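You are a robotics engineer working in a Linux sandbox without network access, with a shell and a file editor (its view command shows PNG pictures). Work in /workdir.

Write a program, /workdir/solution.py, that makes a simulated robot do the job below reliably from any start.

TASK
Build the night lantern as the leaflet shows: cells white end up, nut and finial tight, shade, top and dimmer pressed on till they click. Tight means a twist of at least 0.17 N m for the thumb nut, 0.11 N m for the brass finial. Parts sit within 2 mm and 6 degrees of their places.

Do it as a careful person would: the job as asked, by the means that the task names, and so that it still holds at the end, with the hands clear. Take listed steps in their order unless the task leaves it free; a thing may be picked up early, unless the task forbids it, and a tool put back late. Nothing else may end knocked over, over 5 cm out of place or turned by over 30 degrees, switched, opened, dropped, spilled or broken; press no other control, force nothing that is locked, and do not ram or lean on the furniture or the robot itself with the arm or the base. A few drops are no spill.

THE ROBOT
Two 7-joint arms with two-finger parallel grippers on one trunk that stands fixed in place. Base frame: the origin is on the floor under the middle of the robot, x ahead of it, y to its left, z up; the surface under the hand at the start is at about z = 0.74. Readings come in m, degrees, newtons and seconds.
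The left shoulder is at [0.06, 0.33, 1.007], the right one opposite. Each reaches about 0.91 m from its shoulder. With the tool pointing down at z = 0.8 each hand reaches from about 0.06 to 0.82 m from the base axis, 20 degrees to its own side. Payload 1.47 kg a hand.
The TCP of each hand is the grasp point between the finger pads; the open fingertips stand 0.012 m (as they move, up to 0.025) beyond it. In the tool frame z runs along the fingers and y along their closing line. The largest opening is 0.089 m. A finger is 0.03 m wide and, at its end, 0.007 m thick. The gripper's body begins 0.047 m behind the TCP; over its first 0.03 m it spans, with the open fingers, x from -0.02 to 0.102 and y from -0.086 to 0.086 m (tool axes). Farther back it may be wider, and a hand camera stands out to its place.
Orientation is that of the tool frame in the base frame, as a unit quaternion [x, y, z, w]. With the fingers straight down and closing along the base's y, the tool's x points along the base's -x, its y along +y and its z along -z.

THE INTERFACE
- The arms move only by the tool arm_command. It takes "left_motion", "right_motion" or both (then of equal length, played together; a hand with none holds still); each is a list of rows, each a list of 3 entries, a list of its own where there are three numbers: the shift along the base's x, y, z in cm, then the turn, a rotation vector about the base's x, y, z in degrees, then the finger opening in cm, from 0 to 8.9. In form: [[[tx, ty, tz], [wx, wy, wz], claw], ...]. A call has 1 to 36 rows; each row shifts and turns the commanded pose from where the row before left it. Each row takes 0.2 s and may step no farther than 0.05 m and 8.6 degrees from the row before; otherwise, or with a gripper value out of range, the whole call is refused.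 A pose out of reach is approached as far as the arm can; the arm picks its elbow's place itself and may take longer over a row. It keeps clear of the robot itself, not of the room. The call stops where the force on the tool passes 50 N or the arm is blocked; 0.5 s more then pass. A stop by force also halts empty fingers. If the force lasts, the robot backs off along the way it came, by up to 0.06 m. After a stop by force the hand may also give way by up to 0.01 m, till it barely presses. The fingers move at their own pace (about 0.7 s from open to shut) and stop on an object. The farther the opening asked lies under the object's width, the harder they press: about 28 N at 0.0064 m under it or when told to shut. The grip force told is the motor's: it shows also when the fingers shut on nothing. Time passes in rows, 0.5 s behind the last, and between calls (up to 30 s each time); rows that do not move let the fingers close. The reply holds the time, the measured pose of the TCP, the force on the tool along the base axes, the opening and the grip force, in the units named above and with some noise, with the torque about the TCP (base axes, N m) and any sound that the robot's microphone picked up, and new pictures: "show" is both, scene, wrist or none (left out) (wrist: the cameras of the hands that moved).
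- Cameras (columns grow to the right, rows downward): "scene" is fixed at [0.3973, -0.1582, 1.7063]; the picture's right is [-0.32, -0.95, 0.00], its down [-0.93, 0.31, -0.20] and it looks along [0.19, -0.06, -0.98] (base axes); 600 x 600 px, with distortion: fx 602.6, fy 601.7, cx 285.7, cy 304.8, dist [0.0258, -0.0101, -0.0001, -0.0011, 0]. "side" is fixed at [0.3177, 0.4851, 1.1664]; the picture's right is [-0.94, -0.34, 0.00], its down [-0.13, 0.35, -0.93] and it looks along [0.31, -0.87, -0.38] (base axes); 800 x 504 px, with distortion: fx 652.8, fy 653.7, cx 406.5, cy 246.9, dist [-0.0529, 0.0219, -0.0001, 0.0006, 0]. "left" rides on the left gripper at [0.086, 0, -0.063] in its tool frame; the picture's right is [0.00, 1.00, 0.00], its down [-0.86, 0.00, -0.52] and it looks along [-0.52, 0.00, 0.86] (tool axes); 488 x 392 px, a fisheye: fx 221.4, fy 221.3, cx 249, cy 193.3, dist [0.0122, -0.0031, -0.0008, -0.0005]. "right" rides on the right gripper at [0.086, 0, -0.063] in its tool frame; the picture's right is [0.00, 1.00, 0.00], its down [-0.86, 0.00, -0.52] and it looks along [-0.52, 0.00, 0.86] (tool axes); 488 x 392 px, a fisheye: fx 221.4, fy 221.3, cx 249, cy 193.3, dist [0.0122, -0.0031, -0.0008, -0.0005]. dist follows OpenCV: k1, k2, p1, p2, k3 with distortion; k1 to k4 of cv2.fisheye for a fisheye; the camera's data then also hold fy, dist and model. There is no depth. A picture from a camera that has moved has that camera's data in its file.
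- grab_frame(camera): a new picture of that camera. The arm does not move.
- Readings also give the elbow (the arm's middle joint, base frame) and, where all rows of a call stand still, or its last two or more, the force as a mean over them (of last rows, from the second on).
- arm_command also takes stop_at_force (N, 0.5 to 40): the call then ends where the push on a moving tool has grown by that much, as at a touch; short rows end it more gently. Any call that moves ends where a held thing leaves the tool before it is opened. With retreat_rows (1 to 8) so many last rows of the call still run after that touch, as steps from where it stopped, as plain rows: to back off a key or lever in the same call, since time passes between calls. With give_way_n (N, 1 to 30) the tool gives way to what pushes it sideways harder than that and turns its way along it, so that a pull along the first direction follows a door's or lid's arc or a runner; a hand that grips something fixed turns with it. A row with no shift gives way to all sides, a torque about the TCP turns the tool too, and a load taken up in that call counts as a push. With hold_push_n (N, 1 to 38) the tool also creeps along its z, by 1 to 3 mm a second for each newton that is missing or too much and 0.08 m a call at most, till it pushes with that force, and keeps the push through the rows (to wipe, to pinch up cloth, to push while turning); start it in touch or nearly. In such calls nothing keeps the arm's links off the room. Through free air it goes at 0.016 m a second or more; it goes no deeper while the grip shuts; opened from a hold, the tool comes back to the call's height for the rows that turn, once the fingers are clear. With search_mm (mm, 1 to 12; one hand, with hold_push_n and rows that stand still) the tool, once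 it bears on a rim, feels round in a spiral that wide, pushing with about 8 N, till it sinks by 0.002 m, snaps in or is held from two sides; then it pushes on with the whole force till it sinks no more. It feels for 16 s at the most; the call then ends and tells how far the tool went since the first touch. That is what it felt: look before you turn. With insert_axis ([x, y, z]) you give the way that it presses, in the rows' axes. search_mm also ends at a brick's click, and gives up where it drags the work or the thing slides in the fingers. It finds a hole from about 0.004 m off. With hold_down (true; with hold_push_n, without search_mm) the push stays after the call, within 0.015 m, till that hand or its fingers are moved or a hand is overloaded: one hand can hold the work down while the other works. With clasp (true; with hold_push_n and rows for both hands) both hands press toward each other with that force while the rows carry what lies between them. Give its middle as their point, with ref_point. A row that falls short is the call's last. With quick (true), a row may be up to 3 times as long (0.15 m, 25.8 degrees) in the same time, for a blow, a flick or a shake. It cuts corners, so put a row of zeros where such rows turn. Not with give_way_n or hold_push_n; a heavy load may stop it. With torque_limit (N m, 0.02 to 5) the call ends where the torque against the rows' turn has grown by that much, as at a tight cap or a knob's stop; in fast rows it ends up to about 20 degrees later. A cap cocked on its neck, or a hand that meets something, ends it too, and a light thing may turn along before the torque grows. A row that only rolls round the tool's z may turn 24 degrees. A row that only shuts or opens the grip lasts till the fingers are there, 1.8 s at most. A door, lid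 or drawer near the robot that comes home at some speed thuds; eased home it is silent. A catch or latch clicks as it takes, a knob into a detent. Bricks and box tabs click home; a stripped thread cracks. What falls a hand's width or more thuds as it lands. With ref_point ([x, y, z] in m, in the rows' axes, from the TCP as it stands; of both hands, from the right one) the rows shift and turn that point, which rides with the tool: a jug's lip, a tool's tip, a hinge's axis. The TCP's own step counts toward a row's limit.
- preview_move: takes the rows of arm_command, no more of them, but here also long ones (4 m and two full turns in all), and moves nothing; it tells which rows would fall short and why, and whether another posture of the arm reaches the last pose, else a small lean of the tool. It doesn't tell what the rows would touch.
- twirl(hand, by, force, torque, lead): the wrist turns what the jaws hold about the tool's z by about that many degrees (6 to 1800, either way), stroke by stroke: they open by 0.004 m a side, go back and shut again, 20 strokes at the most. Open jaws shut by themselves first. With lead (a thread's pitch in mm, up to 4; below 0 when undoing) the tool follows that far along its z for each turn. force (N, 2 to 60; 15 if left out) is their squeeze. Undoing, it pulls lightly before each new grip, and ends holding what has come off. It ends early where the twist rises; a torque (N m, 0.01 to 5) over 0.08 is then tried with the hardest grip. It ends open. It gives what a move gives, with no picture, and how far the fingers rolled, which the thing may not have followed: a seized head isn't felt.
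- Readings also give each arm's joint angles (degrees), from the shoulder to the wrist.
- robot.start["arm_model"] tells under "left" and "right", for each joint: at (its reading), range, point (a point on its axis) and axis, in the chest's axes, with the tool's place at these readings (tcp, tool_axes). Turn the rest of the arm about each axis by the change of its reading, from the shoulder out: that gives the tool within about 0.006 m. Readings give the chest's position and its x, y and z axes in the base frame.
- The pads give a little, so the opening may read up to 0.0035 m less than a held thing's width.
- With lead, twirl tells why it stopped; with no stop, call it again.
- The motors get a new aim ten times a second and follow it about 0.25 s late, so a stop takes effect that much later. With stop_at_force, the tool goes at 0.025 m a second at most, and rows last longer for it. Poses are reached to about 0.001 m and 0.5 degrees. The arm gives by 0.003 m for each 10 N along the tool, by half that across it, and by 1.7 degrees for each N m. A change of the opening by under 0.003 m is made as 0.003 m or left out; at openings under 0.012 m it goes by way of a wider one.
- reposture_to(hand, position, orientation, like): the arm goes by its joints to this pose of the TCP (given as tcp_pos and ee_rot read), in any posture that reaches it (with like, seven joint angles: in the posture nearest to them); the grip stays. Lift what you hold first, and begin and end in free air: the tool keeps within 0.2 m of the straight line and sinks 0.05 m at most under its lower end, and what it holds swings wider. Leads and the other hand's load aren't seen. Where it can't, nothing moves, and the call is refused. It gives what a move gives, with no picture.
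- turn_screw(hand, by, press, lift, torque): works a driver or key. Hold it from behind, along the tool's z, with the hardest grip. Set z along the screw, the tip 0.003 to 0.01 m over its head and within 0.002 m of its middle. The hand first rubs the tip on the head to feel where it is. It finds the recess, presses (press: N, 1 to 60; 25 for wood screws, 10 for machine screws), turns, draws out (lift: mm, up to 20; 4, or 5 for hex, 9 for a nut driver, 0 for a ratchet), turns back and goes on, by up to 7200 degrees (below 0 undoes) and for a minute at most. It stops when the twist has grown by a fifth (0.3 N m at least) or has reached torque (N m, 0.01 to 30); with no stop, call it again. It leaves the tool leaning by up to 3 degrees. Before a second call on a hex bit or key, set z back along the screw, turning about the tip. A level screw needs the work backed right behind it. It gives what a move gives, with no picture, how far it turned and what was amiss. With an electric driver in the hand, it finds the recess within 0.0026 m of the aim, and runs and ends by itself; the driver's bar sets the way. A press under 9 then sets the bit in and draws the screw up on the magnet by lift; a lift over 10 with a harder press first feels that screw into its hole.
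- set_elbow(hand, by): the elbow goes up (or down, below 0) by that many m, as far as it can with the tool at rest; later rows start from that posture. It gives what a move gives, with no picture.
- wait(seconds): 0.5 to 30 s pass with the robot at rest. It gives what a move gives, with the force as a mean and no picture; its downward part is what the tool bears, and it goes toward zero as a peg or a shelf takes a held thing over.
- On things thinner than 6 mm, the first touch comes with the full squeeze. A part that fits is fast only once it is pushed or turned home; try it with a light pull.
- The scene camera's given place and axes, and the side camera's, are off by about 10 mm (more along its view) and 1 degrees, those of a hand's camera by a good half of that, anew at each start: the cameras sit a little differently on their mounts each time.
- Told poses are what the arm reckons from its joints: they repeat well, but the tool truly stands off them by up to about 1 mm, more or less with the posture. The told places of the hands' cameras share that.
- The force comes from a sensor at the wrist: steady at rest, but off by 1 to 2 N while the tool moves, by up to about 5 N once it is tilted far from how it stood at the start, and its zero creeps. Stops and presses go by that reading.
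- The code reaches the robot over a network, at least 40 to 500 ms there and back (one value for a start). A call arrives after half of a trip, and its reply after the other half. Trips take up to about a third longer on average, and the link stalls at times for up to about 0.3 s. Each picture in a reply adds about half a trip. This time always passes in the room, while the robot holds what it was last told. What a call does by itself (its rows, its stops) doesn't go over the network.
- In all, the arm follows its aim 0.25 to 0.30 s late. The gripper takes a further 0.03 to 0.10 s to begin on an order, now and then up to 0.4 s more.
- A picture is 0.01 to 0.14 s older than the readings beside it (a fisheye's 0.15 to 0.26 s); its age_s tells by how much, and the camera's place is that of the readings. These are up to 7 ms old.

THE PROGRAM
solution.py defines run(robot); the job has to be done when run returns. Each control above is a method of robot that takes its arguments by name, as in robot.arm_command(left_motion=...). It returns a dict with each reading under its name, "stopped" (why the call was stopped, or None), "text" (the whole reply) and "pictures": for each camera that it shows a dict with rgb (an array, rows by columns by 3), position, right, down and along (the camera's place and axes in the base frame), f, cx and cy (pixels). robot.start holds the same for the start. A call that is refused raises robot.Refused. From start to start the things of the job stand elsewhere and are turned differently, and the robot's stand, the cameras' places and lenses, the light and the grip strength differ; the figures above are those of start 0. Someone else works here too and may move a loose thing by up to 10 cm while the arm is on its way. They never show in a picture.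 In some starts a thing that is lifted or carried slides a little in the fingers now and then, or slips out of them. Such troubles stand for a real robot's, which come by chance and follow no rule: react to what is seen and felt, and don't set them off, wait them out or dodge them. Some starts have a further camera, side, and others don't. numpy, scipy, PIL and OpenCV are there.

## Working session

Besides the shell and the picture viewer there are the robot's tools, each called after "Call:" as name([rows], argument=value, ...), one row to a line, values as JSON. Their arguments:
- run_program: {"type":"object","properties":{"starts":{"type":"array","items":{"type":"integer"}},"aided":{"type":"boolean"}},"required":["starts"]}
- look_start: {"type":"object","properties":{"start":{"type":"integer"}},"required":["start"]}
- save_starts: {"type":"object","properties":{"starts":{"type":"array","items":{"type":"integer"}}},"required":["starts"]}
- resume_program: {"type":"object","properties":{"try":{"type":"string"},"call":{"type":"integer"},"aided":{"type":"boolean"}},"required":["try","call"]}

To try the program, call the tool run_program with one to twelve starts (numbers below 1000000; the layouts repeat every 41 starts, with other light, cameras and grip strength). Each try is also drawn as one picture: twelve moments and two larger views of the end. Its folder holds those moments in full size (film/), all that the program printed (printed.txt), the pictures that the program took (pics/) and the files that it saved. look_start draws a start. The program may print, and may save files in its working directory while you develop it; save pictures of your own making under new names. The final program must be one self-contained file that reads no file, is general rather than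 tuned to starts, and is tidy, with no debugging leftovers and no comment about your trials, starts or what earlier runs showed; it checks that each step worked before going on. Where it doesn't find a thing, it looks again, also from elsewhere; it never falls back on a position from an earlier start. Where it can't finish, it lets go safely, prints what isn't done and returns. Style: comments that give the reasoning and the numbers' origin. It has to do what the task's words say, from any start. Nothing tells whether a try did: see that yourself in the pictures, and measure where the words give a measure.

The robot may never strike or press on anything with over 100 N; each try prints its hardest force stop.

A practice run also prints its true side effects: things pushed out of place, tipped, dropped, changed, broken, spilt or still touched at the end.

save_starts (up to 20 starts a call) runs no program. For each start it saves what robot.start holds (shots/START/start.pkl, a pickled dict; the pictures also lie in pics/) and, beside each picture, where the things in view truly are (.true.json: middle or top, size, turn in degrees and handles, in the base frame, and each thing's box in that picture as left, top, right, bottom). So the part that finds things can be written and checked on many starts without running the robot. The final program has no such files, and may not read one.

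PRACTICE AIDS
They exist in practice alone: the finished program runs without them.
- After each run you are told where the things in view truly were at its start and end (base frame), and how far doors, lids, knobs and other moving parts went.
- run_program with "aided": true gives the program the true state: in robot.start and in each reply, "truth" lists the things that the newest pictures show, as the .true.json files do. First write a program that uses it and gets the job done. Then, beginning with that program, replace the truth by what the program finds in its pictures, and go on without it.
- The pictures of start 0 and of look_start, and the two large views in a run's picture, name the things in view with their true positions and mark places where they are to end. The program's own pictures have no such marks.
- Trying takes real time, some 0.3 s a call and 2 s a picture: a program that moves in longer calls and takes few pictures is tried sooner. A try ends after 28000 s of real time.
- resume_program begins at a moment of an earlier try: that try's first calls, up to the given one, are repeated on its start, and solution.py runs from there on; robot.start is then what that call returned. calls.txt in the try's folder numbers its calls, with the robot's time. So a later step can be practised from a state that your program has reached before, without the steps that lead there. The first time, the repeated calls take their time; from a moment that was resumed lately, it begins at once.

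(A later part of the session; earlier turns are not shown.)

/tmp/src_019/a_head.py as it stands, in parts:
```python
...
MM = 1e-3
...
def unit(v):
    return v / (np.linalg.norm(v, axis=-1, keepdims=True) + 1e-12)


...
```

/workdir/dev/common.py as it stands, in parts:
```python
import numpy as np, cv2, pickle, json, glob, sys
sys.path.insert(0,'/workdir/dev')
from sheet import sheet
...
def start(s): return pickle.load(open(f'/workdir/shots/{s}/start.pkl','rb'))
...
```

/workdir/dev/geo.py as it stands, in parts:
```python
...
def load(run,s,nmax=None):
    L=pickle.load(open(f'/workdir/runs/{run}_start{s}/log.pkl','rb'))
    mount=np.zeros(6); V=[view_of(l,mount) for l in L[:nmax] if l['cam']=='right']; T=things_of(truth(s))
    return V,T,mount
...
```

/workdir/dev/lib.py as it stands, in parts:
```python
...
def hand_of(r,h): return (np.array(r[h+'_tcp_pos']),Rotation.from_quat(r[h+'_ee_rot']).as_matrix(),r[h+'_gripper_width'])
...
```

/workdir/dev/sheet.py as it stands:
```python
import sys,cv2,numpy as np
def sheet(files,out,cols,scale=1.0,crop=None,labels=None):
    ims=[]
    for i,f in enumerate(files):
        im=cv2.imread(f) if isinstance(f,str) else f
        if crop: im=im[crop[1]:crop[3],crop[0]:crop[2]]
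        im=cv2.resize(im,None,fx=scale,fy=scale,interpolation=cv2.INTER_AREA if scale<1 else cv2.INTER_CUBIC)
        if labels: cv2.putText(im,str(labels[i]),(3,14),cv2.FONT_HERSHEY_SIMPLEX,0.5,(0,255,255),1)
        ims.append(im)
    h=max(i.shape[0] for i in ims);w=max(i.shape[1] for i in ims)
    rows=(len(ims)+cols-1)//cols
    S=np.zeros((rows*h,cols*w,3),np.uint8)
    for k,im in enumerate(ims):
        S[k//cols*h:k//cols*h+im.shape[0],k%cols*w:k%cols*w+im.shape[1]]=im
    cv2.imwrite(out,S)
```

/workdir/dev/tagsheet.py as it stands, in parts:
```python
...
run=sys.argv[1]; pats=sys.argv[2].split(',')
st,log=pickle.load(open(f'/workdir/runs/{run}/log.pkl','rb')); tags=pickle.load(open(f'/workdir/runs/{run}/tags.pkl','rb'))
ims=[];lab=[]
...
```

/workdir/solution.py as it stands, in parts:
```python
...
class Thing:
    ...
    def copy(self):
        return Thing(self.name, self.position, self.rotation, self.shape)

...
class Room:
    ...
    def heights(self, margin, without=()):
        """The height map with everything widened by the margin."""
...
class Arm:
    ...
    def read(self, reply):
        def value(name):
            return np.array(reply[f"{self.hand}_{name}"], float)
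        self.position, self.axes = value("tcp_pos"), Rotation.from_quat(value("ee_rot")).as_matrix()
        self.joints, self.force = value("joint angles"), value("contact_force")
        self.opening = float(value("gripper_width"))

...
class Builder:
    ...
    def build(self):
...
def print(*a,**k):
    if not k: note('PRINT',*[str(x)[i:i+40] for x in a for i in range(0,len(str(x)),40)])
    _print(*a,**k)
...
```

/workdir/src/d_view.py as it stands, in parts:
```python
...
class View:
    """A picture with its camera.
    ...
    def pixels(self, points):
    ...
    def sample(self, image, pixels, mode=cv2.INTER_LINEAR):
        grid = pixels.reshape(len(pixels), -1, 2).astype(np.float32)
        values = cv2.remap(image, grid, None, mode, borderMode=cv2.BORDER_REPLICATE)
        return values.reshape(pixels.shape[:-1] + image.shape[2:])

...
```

```bash
cd /workdir; export OMP_NUM_THREADS=1 OPENBLAS_NUM_THREADS=1; ls runs/020_start22; cp solution.py /tmp/sol_020.py; cat > dev/replay.py <<'E'
"""replay a logged try through a given solution file, up to call n; gives its namespace and builder"""
import sys,pickle,os; sys.path.insert(0,'/workdir/dev')
from common import *
class Stop(BaseException): pass
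class Replay:
    class Refused(Exception): pass
    def __init__(self,run,n):
        self.start,self.rec=pickle.load(open(f'/workdir/runs/{run}/log.pkl','rb')); self.n=n; self.i=0; self.truth=self.start.get('truth'); self.log=[]
    def __getattr__(self,name):
        def call(**kw):
            if self.i>=self.n: raise Stop()
            n,k,r=self.rec[self.i]; self.i+=1
            if n!=name: print('DIVERGED at',self.i,n,name); raise Stop()
            if isinstance(r,str): raise self.Refused(r)
            if r.get('truth'): self.truth=r['truth']
            return r
        return call
def replay(run,n,sol,hook=None):
    G={}; exec(compile(open(sol).read(),sol,'exec'),G); G['note']=lambda *a: None; G['print']=print
    rb=Replay(run,n); b=G['Builder'](rb)
    if hook: hook(G,b)
    try: b.build()
    except Stop: pass
    return G,b
def room_picture(room):
    h=room.heights(0); im=cv2.applyColorMap(np.uint8(np.clip(h/0.28,0,1)**0.5*255),cv2.COLORMAP_VIRIDIS)
    im[:,int((room.wall-room.Y[0])/room.CELL)]=(0,0,255)
    return im[::-1,::-1].copy()
E
cat > /tmp/r1.py <<'E'
import sys; sys.path.insert(0,'/workdir/dev')
from replay import *
run,n=sys.argv[1],int(sys.argv[2])
G,b=replay(run,n,'/tmp/sol_020.py')
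print(b.room.wall,b.room.front,b.room.tallest,[(t.name,t.position.round(3).tolist(),round(t.tilt)) for t in b.room.things+b.room.unsure])
cv2.imwrite(f'/tmp/room_{run}.png',room_picture(b.room))
E
python3 /tmp/r1.py 020_start22 88 > /tmp/o1 & python3 /tmp/r1.py 020_start5 324 > /tmp/o2; wait; cat /tmp/o1 /tmp/o2; python3 -c "
import cv2,numpy as np
cv2.imwrite('/workdir/view/a.png',np.hstack([cv2.imread('/tmp/room_020_start22.png'),cv2.imread('/tmp/room_020_start5.png')]))"
```

```text
calls.txt
film
film.png
log.pkl
notes.txt
pics
printed.txt
solution.py
tags.pkl
cell: the cell slipped out of the fingers
cell: the hand cannot get at the cell
cell: the hand has no room to get down there
cell: the hand has no room to get down there
cell: the hand has no room to get down there
cell: the hand has no room to get down there
cell: the hand has no room to get down there
cell: the hand has no room to get down there
cell: the hand has no room to get down there
cell: the hand has no room to get down there
cell: the hand has no room to get down there
cell: the hand has no room to get down there
-0.5969999999999999 0.2 0.05500000000000001 [('foot', [0.519, -0.283, 0.74], 0), ('cell', [0.656, -0.257, 0.74], 0), ('barrel', [0.46, -0.055, 0.74], 0), ('dimmer', [0.425, -0.464, 0.74], 0), ('collar', [0.689, -0.03, 0.74], 0), ('plate', [0.669, -0.165, 0.74], 0), ('nut', [0.666, -0.501, 0.74], 0), ('filter', [0.468, -0.158, 0.74], 0), ('shade', [0.566, -0.476, 0.74], 0), ('top', [0.71, -0.357, 0.74], 0), ('finial', [0.495, -0.407, 0.74], 0), ('cell', [0.63, -0.41, 0.747], 90), ('cell', [0.519, -0.296, 0.756], 0), ('cell', [0.529, -0.277, 0.775], 0)]
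cell: the cell slipped out of the fingers
cell: it stopped short of its seat
barrel: the barrel is not where it was
dimmer: the dimmer slipped out of the fingers
dimmer: the dimmer slipped out of the fingers
-0.49299999999999977 0.2 0.05500000000000001 [('foot', [0.575, -0.163, 0.74], 0), ('cell', [0.583, -0.172, 0.756], 0), ('cell', [0.579, -0.151, 0.756], 0), ('cell', [0.563, -0.165, 0.756], 0), ('barrel', [0.575, -0.163, 0.756], 0), ('collar', [0.648, 0.062, 0.74], 0), ('plate', [0.726, -0.07, 0.74], 0), ('nut', [0.364, -0.341, 0.74], 0), ('filter', [0.634, -0.279, 0.74], 0), ('shade', [0.491, -0.319, 0.74], 0), ('top', [0.61, -0.395, 0.74], 0), ('finial', [0.703, -0.261, 0.74], 0), ('dimmer', [0.441, -0.234, 0.74], 0)]
```

View /workdir/view/a.png

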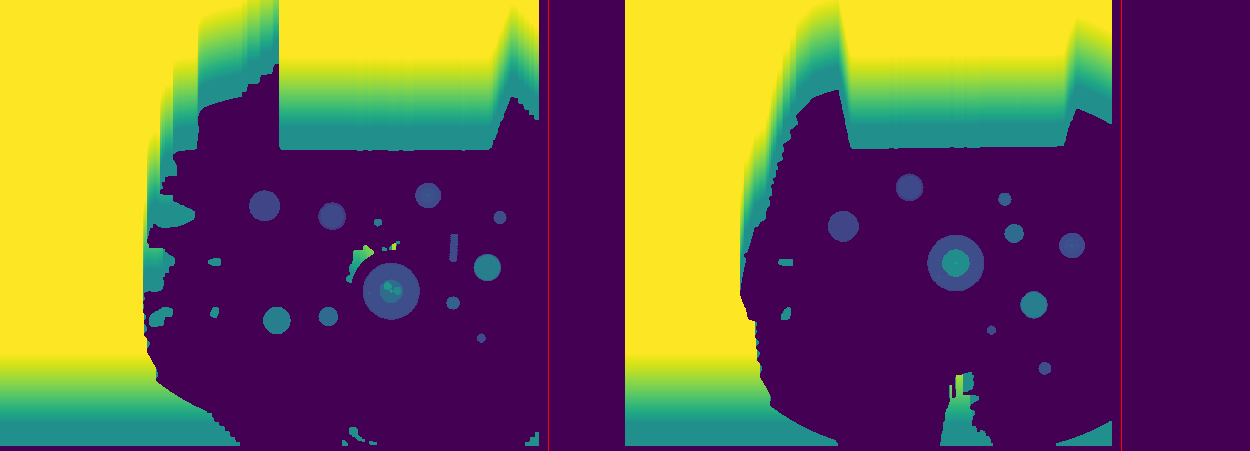

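```bash
cd /workdir; export OMP_NUM_THREADS=1 OPENBLAS_NUM_THREADS=1; cat > /tmp/r2.py <<'E'
import sys; sys.path.insert(0,'/workdir/dev')
from lib import *
ims=[]
for run,n,m,P in (('020_start22',49,[-1.55,4.82,1.29,2.8,7.11,1.41],[0.595,-0.235,0.74]),('020_start5',305,[-0.71,2.75,4.81,-2.01,7.54,-11.51],[0.33,-0.17,0.74])):
    st,log=pickle.load(open(f'/workdir/runs/{run}/log.pkl','rb')); mount=np.array(m)*MM; P=np.array(P)
    V=[View(r['pictures']['right'],mount,hand_of(r,'right')) for nn,kw,r in log[:n] if not isinstance(r,str) and r.get('pictures')][-8:]
    for v in V:
        im=((v.rgb/255)**0.7*255).astype(np.uint8)[:,:,::-1].copy(); im[v.mat<0.5,2]=np.maximum(im[v.mat<0.5,2],110)
        px=v.pixels(P); cv2.circle(im,tuple(px.astype(int).tolist()),8,(255,255,0),1); ims.append(im)
        print(run,v.sample(v.colours,px[None]).round(),v.sample(v.clear,px[None]),unit(v.eye-P)[2].round(2))
sheet(ims,'/workdir/view/a.png',4,0.7)
E
python3 /tmp/r2.py
```

```text
020_start22 [[ 9. 10.  7.]] [0.] 0.8
020_start22 [[7. 8. 4.]] [0.] 0.7
020_start22 [[7. 6. 3.]] [0.] 0.73
020_start22 [[69. 89. 57.]] [0.] 0.76
020_start22 [[36. 42. 28.]] [0.] 0.92
020_start22 [[8. 8. 5.]] [0.] 0.82
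020_start22 [[17. 17. 13.]] [0.] 0.8
020_start22 [[ 7.  8. 15.]] [0.] 0.78
020_start5 [[18. 24. 12.]] [1.] 0.87
020_start5 [[18. 24. 13.]] [1.] 0.81
020_start5 [[22. 29. 16.]] [1.] 0.7
020_start5 [[24. 32. 17.]] [0.] 0.62
020_start5 [[50. 64. 41.]] [0.] 0.62
020_start5 [[11. 12.  7.]] [0.] 0.61
020_start5 [[17. 23. 12.]] [1.] 0.69
020_start5 [[17. 23. 11.]] [1.] 0.74
```

View /workdir/view/a.png

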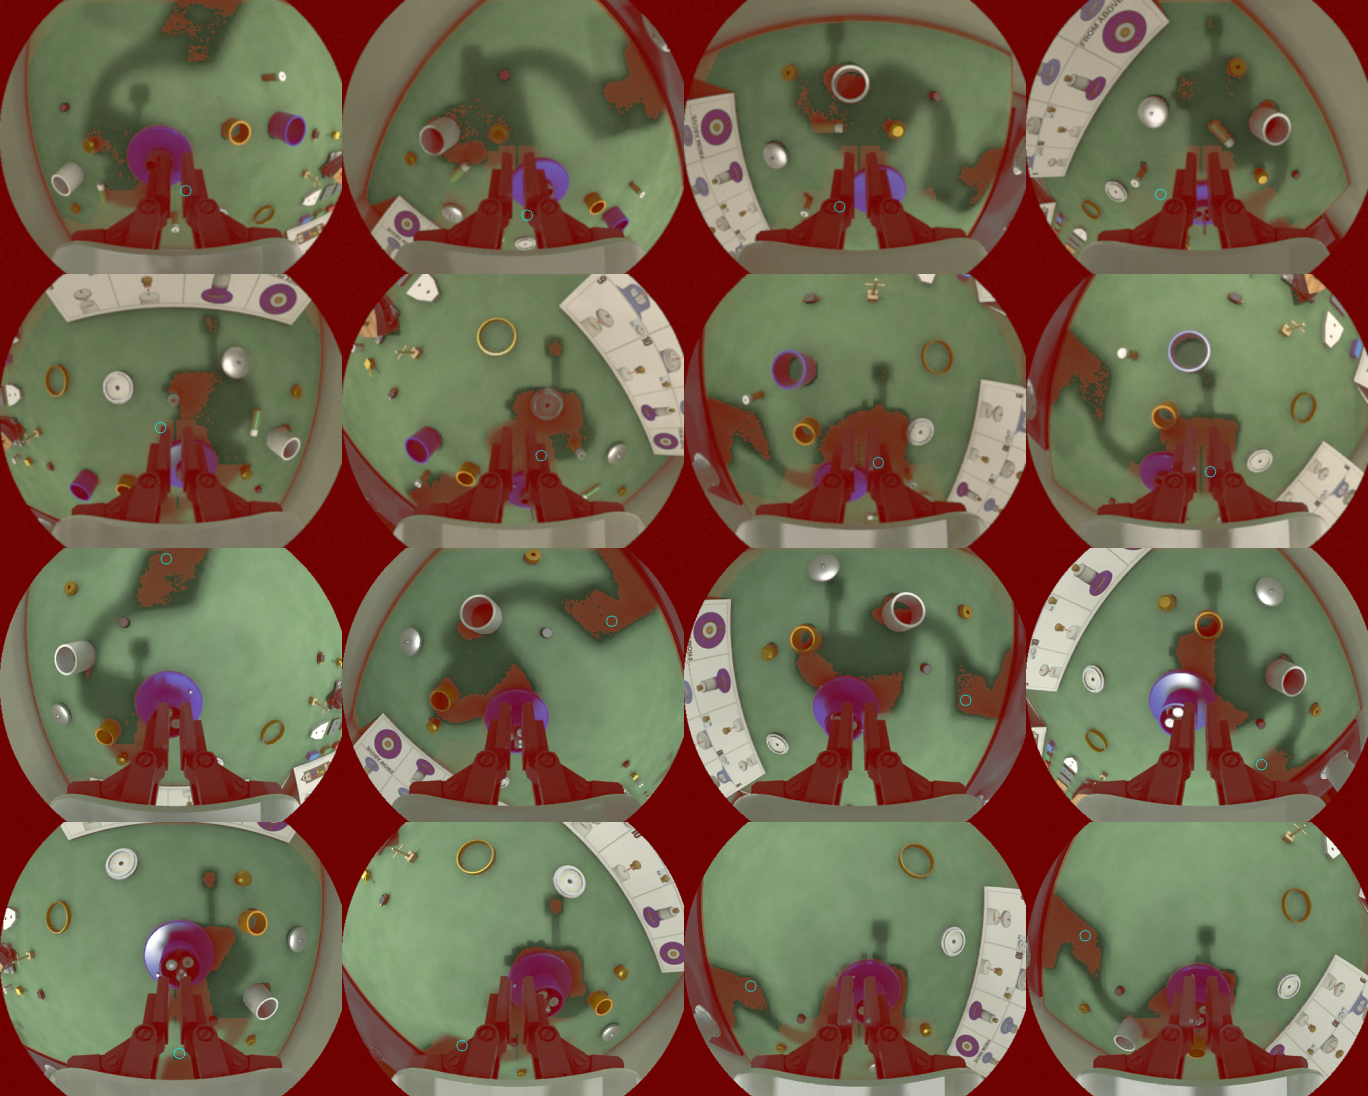

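```bash
cd /workdir; ls; ls src dev; wc -l src/*; cat dev/build.py
```

```text
dev
pics
runs
shots
solution.py
src
start0
view
dev:
armfit.py
base0.py
build.py
common.py
devtail.py
drift.py
fake.py
geo.json
geo.py
geofit.pkl
geofit.py
kin.py
lib.py
logger.py
mounts.pkl
nt.sh
replay.py
rings.py
sheet.py
short.sh
showlog.py
side.py
t_ik.py
tagsheet.py
x1.py
x2.py
x3.py
x4.py
x5.py
x6.py
x7.py
xhead.py
zoom.py

src:
a_head.py
c2_parts.py
c_shape.py
d_view.py
e_fit.py
f_find.py
g_room.py
h_arm.py
i_motion.py
j_survey.py
k_handle.py
l_build.py
   47 src/a_head.py
   68 src/c2_parts.py
  144 src/c_shape.py
  158 src/d_view.py
  163 src/e_fit.py
  109 src/f_find.py
  103 src/g_room.py
  132 src/h_arm.py
  250 src/i_motion.py
  196 src/j_survey.py
  154 src/k_handle.py
  318 src/l_build.py
 1842 total
import sys,glob
files=sorted(glob.glob('/workdir/src/*.py'),key=lambda f:f.split('/')[-1].replace('c2','cz'))
upto=sys.argv[1]
files=[f for f in files if f.split('/')[-1][0]<=upto]
s=''.join(open(f).read() for f in files+sys.argv[2:])
open('/workdir/solution.py','w').write(s)
compile(s,'solution.py','exec'); print(len(s.splitlines()),'lines')
```

```bash
cd /workdir; cat src/a_head.py src/c_shape.py src/c2_parts.py src/d_view.py
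```

```text
from contextlib import suppress
from functools import cached_property
from itertools import islice, product
from typing import NamedTuple

import numpy as np
import cv2
from scipy.optimize import linear_sum_assignment
from scipy.spatial.transform import Rotation

MM = 1e-3
UP = np.array([0.0, 0.0, 1.0])
TABLE_Z = 0.74  # told height of the table; the camera fit is tied to it


def unit(v):
    return v / (np.linalg.norm(v, axis=-1, keepdims=True) + 1e-12)


def turn(rotvec):
    """Rotation matrix of a rotation vector in radians."""
    return cv2.Rodrigues(np.asarray(rotvec, float))[0]


def about_z(degrees):
    return turn(UP * np.radians(degrees))


def rotvec_of(matrix):
    return Rotation.from_matrix(matrix).as_rotvec()


def wrap(degrees, period=360.0):
    return (degrees + period / 2) % period - period / 2


def bearing(v):
    return float(np.degrees(np.arctan2(v[1], v[0])))


def heading(degrees):
    return about_z(degrees)[:, 0]


def angle_between(a, b):
    return float(np.degrees(np.arccos(np.clip(unit(a) @ unit(b), -1, 1))))


class Solid:
    """A body of revolution about an upright axis through `at` (mm).

    `outline` is its half section as (radius, height) in mm, running outward along the
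    bottom, up the outside and back over the top. A third entry 0 marks a corner that
    shows no edge. A hollow solid is a hole cut out of the others."""
    CELL = 0.25 * MM  # grid of the inside test

    def __init__(self, outline, at=(0, 0, 0), hollow=False):
        self.outline = outline
        self.points = np.array([p[:2] for p in outline], float) * MM
        self.rings = [q for p, q in zip(outline, self.points) if p[0] > 0 and len(p) == 2]
        self.at = np.array(at, float) * MM
        self.hollow = hollow
        columns, rows = (self.points.max(0) / self.CELL).astype(int) + 8
        mask = np.zeros((rows + 4, columns), np.uint8)
        corners = np.round((self.points / self.CELL + [0, 4]) * 16).astype(np.int32)
        cv2.fillPoly(mask, [corners], 1, shift=4)
        # Half a millimetre is shaved off, so that a ray that only grazes is not hidden.
        shave = cv2.dilate if hollow else cv2.erode
        self.mask = shave(mask, np.ones((5, 5), np.uint8)) > 0

    def contains(self, points):
        r = np.hypot(points[..., 0] - self.at[0], points[..., 1] - self.at[1])
        column = np.minimum(r / self.CELL + 0.5, self.mask.shape[1] - 1).astype(int)
        row = np.clip((points[..., 2] - self.at[2]) / self.CELL + 4.5, 0, self.mask.shape[0] - 1).astype(int)
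        return self.mask[row, column]

    def edges(self, eye, spacing):
        """Points and tangents of the rims and of the outline as seen from `eye`."""
        points, tangents = [], []
        for r, z in self.rings:
            a = np.linspace(0, 2 * np.pi, max(12, int(2 * np.pi * r / spacing)), endpoint=False)
            points.append(np.c_[r * np.cos(a), r * np.sin(a), np.full(len(a), z)])
            tangents.append(np.c_[-np.sin(a), np.cos(a), np.zeros(len(a))])
        eye = eye - self.at
        for (r0, z0), (r1, z1) in zip(self.points, self.points[1:]):
            if self.hollow or z1 - z0 < 3 * MM or r0 == 0:
                continue
            # The two lines of a cone along which the rays from the eye graze it.
            c = (r0 + (r1 - r0) / (z1 - z0) * (eye[2] - z0)) / (np.hypot(*eye[:2]) + 1e-9)
            if abs(c) > 0.9:
                continue
            count = max(1, int((z1 - z0) / spacing))
            s = (np.arange(count)[:, None] + 0.5) / count
            for a in np.arctan2(eye[1], eye[0]) + np.array([1, -1]) * np.arccos(c):
                low = np.array([r0 * np.cos(a), r0 * np.sin(a), z0])
                high = np.array([r1 * np.cos(a), r1 * np.sin(a), z1])
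                points.append(low + s * (high - low))
                tangents.append(np.tile(unit(high - low), (count, 1)))
        if not points:
            return np.zeros((0, 3)), np.zeros((0, 3))
        return np.vstack(points) + self.at, np.vstack(tangents)


class Shape:
    """A part's form: solids with a common origin in the middle of its underside."""

    def __init__(self, *solids):
        self.solids = solids
        self.radius = max(s.points[:, 0].max() + np.hypot(*s.at[:2]) for s in solids)
        self.height = max(s.points[:, 1].max() + s.at[2] for s in solids)
        self.skin = np.vstack([s.edges(UP, 4 * MM)[0] for s in solids])  # points round its rims

    @cached_property
    def faces(self):
        """Points all over its main body, off the edges."""
        outline = self.solids[0].points
        rings = np.vstack([np.linspace(a, b, 3 + int(np.linalg.norm(b - a) / (5 * MM)))[1:-1]
                           for a, b in zip(outline, np.roll(outline, -1, axis=0)) if a[0] or b[0]])
        return np.array([heading(a) * r + UP * z for r, z in rings for a in range(0, 360, 15)])

    def contains(self, points):
        inside = np.zeros(points.shape[:-1], bool)
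        for solid in self.solids:
            inside = inside & ~solid.contains(points) if solid.hollow else inside | solid.contains(points)
        return inside

    def edges(self, eye, spacing):
        found = [s.edges(eye, spacing) for s in self.solids]
        return np.vstack([f[0] for f in found]), np.vstack([f[1] for f in found])


class Thing:
    """A shape at a pose in the base frame."""

    def __init__(self, name, position, rotation=None, shape=None):
        self.name = name
        self.shape = shape or SHAPES[name]
        self.position = np.array(position, float)
        self.rotation = np.eye(3) if rotation is None else np.array(rotation, float)

    @property
    def axis(self):
        return self.rotation[:, 2]

    @property
    def middle(self):
        return self.position + self.axis * self.shape.height / 2

    @property
    def bound(self):
        return np.hypot(self.shape.radius, self.shape.height / 2)

    @property
    def tilt(self):
        return angle_between(self.axis, UP)

    def copy(self):
        return Thing(self.name, self.position, self.rotation, self.shape)

    def local(self, points):
        return (points - self.position) @ self.rotation

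    def placed(self, points):
        return points @ self.rotation.T + self.position

    def move(self, step):
        """Shift by step[:3] and turn about the middle by step[3:]."""
        middle = self.middle
        self.rotation = turn(step[3:]) @ self.rotation
        self.position = middle + step[:3] - self.axis * self.shape.height / 2

    def hides(self, points, eye):
        """Which of the points this thing hides from the eye."""
        ray = unit(eye - points)
        along = np.einsum("ij,ij->i", self.middle - points, ray)
        miss = np.linalg.norm(points + ray * along[:, None] - self.middle, axis=1)
        near = (miss < self.bound) & (along > -self.bound)
        hidden = np.zeros(len(points), bool)
        if near.any():
            steps = np.arange(-self.bound, self.bound, 1.2 * MM)  # the thinnest wall is 2.4 mm
            t = np.clip(along[near, None] + steps, 0.6 * MM, np.linalg.norm(eye - points[near], axis=1)[:, None])
            walk = self.local(points[near])[:, None] + t[..., None] * (ray[near] @ self.rotation)[:, None]
            hidden[near] = self.shape.contains(walk).any(1)
        return hidden


def gap(a, b):
    """The room between two upright things, seen from above."""
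    return float(np.hypot(*(a.middle - b.middle)[:2]) - a.shape.radius - b.shape.radius)



# The kit. Outer sizes are the parts' own; rims, bores and steps were measured from
# pictures at close range and are good to about 0.2 mm.
def tube(inner, outer, height):
    return Shape(Solid([(inner, 0), (outer, 0), (outer, height), (inner, height)]))


PIN = heading(-90) * 44.0  # the dimmer's pin on the foot, mm
SOCKETS = [heading(90 + 120 * k) * 12.1 for k in range(3)]  # one lies opposite the pin
SHAPES = {
    "foot": Shape(Solid([(0, 0), (56, 0), (56, 13), (53, 16), (22.8, 16), (22.8, 34.7), (2.6, 35, 0), (2.6, 87), (0, 87)]),
                  Solid([(0, 15), (2.4, 15, 0), (2.4, 22.5), (0, 22.5)], PIN),
                  *(Solid([(0, 17), (7.75, 17, 0), (7.75, 35.2), (7.75, 36, 0), (0, 36)], at, hollow=True) for at in SOCKETS)),
    "pin": Shape(Solid([(0, 0), (2.4, 0, 0), (2.4, 6.5), (0, 6.5)])),
    "socket": Shape(Solid([(7.75, 0, 0), (7.75, 0.1)])),  # its rim alone
    "cell": Shape(Solid([(0, 0), (7.2, 0), (7.2, 38.4), (7.2, 48.9), (2.7, 48.9, 0), (2.7, 50.2), (0, 50.2)])),
    "barrel": tube(23.4, 26.8, 52),
    "dimmer": Shape(Solid([(0, 0), (8.4, 0), (8.4, 14.3), (0, 15)])),
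    "collar": tube(27.4, 30, 11.9),
    "plate": Shape(Solid([(3.4, 0), (27, 0), (27, 8.3), (22.4, 8), (22.6, 13.7), (20, 13.6), (19.9, 8.2), (3.4, 8)])),
    "nut": Shape(Solid([(3.6, 0), (7, 0), (7, 6, 0), (12.3, 6), (12.3, 15.8), (3.6, 16)])),
    "filter": tube(15.9, 18.85, 34),
    "shade": Shape(Solid([(23.2, 0), (27, 0), (26.3, 18, 0), (25, 36, 0), (23.6, 52), (20.05, 52)])),
    "top": Shape(Solid([(0, 0), (19.7, 0), (19.7, 6, 0), (25, 6), (25, 14), (15, 17, 0), (2.3, 18.5, 0), (2.3, 26), (0, 26)])),
    "finial": Shape(Solid([(0, 0), (9, 0), (9, 12, 0), (12.5, 15.3), (12.5, 23.9), (8, 28.2), (0, 28.2)])),
}
# How far a part's axis can lean when it has fallen and come to rest, from the faces of its hull.
# The plain tubes are the same both ways up.
RESTS = {"cell": (90,), "barrel": (90,), "dimmer": (90, 180), "collar": (90,), "plate": (180,), "nut": (48, 90, 180),
         "filter": (90,), "shade": (93.5, 180), "top": (152,), "finial": (77, 90, 180)}


def resting(name, spot, tilt, toward):
    """A part on the table with its middle over the spot and its axis leaning toward a bearing."""
    thing = Thing(name, spot, about_z(toward) @ turn([0, np.radians(tilt), 0]))
    thing.position += spot - thing.middle
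    thing.position[2] += TABLE_Z - thing.placed(thing.shape.skin)[:, 2].min()
    return thing


class Fit(NamedTuple):
    """How a part is held and how it goes on."""
    width: float  # between the fingers
    tips: float  # the fingertips above its underside
    lowest: float  # any lower, they would meet the lantern or the part the palm
    highest: float  # any higher, they would not hold it
    entry: float  # its underside above the foot's, where it would strike a rim if it were off
    seat: float  # the same where it belongs
    onto: str  # the part that guides it
    finish: str


FITS = {name: Fit(*np.multiply(sizes, MM), onto, finish) for name, *sizes, onto, finish in [
    ("foot", 45.6, 21, 18, 28, 0, 0, "", ""),
    ("cell", 14.4, 34, 22, 42, 35, 16, "foot", "lower"),
    ("barrel", 53.6, 32, 22, 44, 35, 16, "foot", "lower"),
    ("dimmer", 16.8, 4, 3, 8, 22.5, 16, "foot", "press"),
    ("collar", 60.0, 2, 1, 6, 68, 16, "barrel", "let fall"),
    ("plate", 53.6, 2, 0, 4, 87, 68, "foot", "lower"),
    ("nut", 24.2, 8, 6, 11, 87, 77, "foot", "screw"),
    ("filter", 37.7, 16, 8, 27, 82, 77, "plate", "lower"),
    ("shade", 48.5, 36, 26, 43, 82, 77, "plate", "press"),
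    ("top", 49.7, 6.5, 3, 9, 129, 123, "shade", "press"),
    ("finial", 24.8, 13, 5, 19, 149, 141, "top", "screw")]}
# The leaflet's order, with each part's place on the foot (mm).
STEPS = ([("cell", socket) for socket in SOCKETS] + [("barrel", np.zeros(3)), ("dimmer", PIN)]
         + [(name, np.zeros(3)) for name in ("collar", "plate", "nut", "filter", "shade", "top", "finial")])


def tip_reach(opening):
    """How far the fingertips stand beyond the TCP.

    The fingers swing on links; a link of 55 mm gives the told 12 mm when open and 25 mm
    at the most."""
    return np.sqrt(0.055 ** 2 - (opening / 2 - 0.009) ** 2) - 0.030


def finger_boxes(opening):
    """The fingers as boxes (low corner, high corner) in the tool frame."""
    half, tip = opening / 2, tip_reach(opening)
    one_side = [((-0.015, half, tip - 0.045), (0.015, half + 0.007, tip)),  # pad
                ((-0.015, half, tip - 0.062), (0.015, half + 0.013, tip - 0.008)),  # its back
                ((-0.018, half, -0.075), (0.018, half + 0.030, tip - 0.045))]  # links
    boxes = np.array(one_side)
    mirrored = boxes * [1, -1, 1]
    mirrored[:, :, 1] = mirrored[:, ::-1, 1].copy()
    return np.concatenate([boxes, mirrored])


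MAT = np.array([70.0, 90.0, 58.0])  # the mat's red, green and blue where it is well lit
# The parts' colours, as shares of red, green and blue. Any grey counts as white, dark grey as black too.
TINTS = {"white": (0.35, 0.345, 0.305), "blue": (0.18, 0.24, 0.58), "green": (0.21, 0.57, 0.22),
         "brass": (0.52, 0.38, 0.10), "black": (0.35, 0.345, 0.305)}


class View:
    """A picture with its camera.

    `mount` is the camera's error as shift and turn in its own axes. All views of one
    camera share the array, so that they follow when it is fitted anew. `hand` is the tool's
    (position, axes, opening) for a camera that rides on a gripper."""

    def __init__(self, picture, mount, hand=None):
        self.picture, self.mount, self.hand = picture, mount, hand
        self.told_position = np.array(picture["position"], float)
        self.told_axes = np.array([picture["right"], picture["down"], picture["along"]], float).T
        self.fisheye = picture.get("model") == "fisheye"
        self.focal = np.array([picture["f"], picture.get("fy", picture["f"])])
        self.centre = np.array([picture["cx"], picture["cy"]])
        self.dist = np.array(picture.get("dist", np.zeros(5)), float)
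        self.rgb = np.asarray(picture["rgb"], np.float32)
        # Edges are taken relative to the brightness round them, so that one in the hand's
        # shadow counts like one in the light; the offset keeps dark grain from counting.
        self.tone = cv2.GaussianBlur(self.rgb, (0, 0), 0.6) + 25

    @property
    def eye(self):
        return self.told_position + self.told_axes @ self.mount[:3]

    @property
    def axes(self):
        return self.told_axes @ turn(self.mount[3:])

    def pixels(self, points):
        c = (points - self.eye) @ self.axes
        k = self.dist
        if self.fisheye:
            r = np.hypot(c[..., 0], c[..., 1]) + 1e-12
            t = np.arctan2(r, c[..., 2])
            bent = t * np.polyval([k[3], k[2], k[1], k[0], 1], t * t)
            flat = c[..., :2] * (bent / r)[..., None]
        else:
            x, y = (c[..., i] / np.maximum(c[..., 2], 1e-3) for i in (0, 1))
            r2 = np.minimum(x * x + y * y, 1.0)
            radial = np.polyval([k[4], k[1], k[0], 1], r2)
            flat = np.stack([x * radial + 2 * k[2] * x * y + k[3] * (r2 + 2 * x * x),
                             y * radial + k[2] * (r2 + 2 * y * y) + 2 * k[3] * x * y], -1)
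        return flat * self.focal + self.centre

    def rays(self, pixels):
        pixels = np.asarray(pixels, float).reshape(-1, 1, 2)
        matrix = np.array([[self.focal[0], 0, self.centre[0]], [0, self.focal[1], self.centre[1]], [0, 0, 1]])
        undistort = cv2.fisheye.undistortPoints if self.fisheye else cv2.undistortPoints
        flat = undistort(pixels, matrix, self.dist).reshape(-1, 2)
        return np.c_[flat, np.ones(len(flat))] @ self.axes.T

    def on_plane(self, pixels, z):
        """Where the rays through the pixels meet the level plane at height z."""
        rays = self.rays(pixels)
        return self.eye + rays * ((z - self.eye[2]) / np.minimum(rays[:, 2], -1e-3))[:, None]

    def in_frame(self, pixels, margin=4):
        rows, columns = self.rgb.shape[:2]
        inside = (pixels > margin).all(-1) & (pixels < [columns - 1 - margin, rows - 1 - margin]).all(-1)
        if self.fisheye:  # the image circle is as wide as the picture
            inside &= np.linalg.norm(pixels - self.centre, axis=-1) < columns / 2 - 8 - margin
        return inside

    def behind_hand(self, points, margin=1.0 * MM):
        """Which points the camera's own gripper hides."""
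        if self.hand is None:
            return np.zeros(len(points), bool)
        position, axes, opening = self.hand
        boxes = np.concatenate([finger_boxes(opening), [((-0.04, -0.06, -0.2), (0.02, 0.06, -0.043))]])
        start = (self.eye - position) @ axes
        ray = ((points - self.eye) @ axes)[:, None] + 1e-12
        a, b = (boxes[:, 0] - margin - start) / ray, (boxes[:, 1] + margin - start) / ray
        enter, leave = np.minimum(a, b).max(-1), np.maximum(a, b).min(-1)
        return ((enter < leave) & (enter < 1) & (leave > 0)).any(1)

    def shows(self, points, things=()):
        """Which points are in the picture and hidden neither by the hand nor by the things."""
        seen = self.in_frame(self.pixels(points)) & ~self.behind_hand(points)
        for thing in things:
            seen[seen] = ~thing.hides(points[seen], self.eye)
        return seen

    def scale_at(self, point):
        """Metres to a pixel."""
        return np.linalg.norm(point - self.eye) / self.focal[0]

    def sample(self, image, pixels, mode=cv2.INTER_LINEAR):
        grid = pixels.reshape(len(pixels), -1, 2).astype(np.float32)
        values = cv2.remap(image, grid, None, mode, borderMode=cv2.BORDER_REPLICATE)
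        return values.reshape(pixels.shape[:-1] + image.shape[2:])

    @cached_property
    def clear(self):
        """The part of the picture that shows the room, not the hand or the lens's rim."""
        rows, columns = self.rgb.shape[:2]
        pixels = np.stack(np.meshgrid(np.arange(1.5, columns, 4), np.arange(1.5, rows, 4)), -1)
        hidden = self.behind_hand(self.eye + self.rays(pixels), margin=3 * MM).reshape(pixels.shape[:2])
        return cv2.resize(np.float32(self.in_frame(pixels) & ~hidden), (columns, rows))

    @cached_property
    def colours(self):
        """The picture with the light's colour and strength taken out, as the mat shows them."""
        rgb = cv2.GaussianBlur(self.rgb, (0, 0), 0.8)
        red, green, blue = cv2.split(rgb)
        mat = rgb[(green > 1.12 * red) & (green > 1.15 * blue) & (green > 15)]
        lit = mat[mat[:, 1] >= np.median(mat[:, 1])] if len(mat) > 100 else MAT[None]
        return rgb * np.float32(MAT / np.median(lit, axis=0))

    @cached_property
    def trust(self):
        """How much each pixel's colour counts: little in the arm's shadow, where grain drowns it."""
        light = cv2.dilate(cv2.blur(self.colours[..., 1], (7, 7)), np.ones((21, 21), np.uint8)) / MAT[1]
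        return np.float32(np.clip(light, 0.4, 1) ** 2 * self.clear)

    @cached_property
    def mat(self):
        """Where the picture surely shows the mat: within 0.06 rad of its hue, and not too dark to tell."""
        return np.float32((unit(self.colours) @ unit(MAT) > np.cos(0.06)) & (self.colours[..., 1] > 20)) * self.clear

    @cached_property
    def tints(self):
        """For each pixel and tint, how far its colour has gone from the mat's toward that tint (0 to 1)."""
        mat = MAT / MAT.sum()
        away = (self.colours + 10 * mat) / (self.colours.sum(-1, keepdims=True) + 10) - mat  # dark grain counts as mat
        ways = np.array(list(TINTS.values())) - mat
        share = away @ ways.T / (ways ** 2).sum(1)
        tints = np.float32(np.clip(2 * share - 0.4, 0, 1) * (unit(away) @ unit(ways).T > 0.85))
        tints[..., -1] *= np.clip((140 - self.colours[..., 1]) / 40, 0, 1)  # the dimmer is no brighter than 105
        return tints
```

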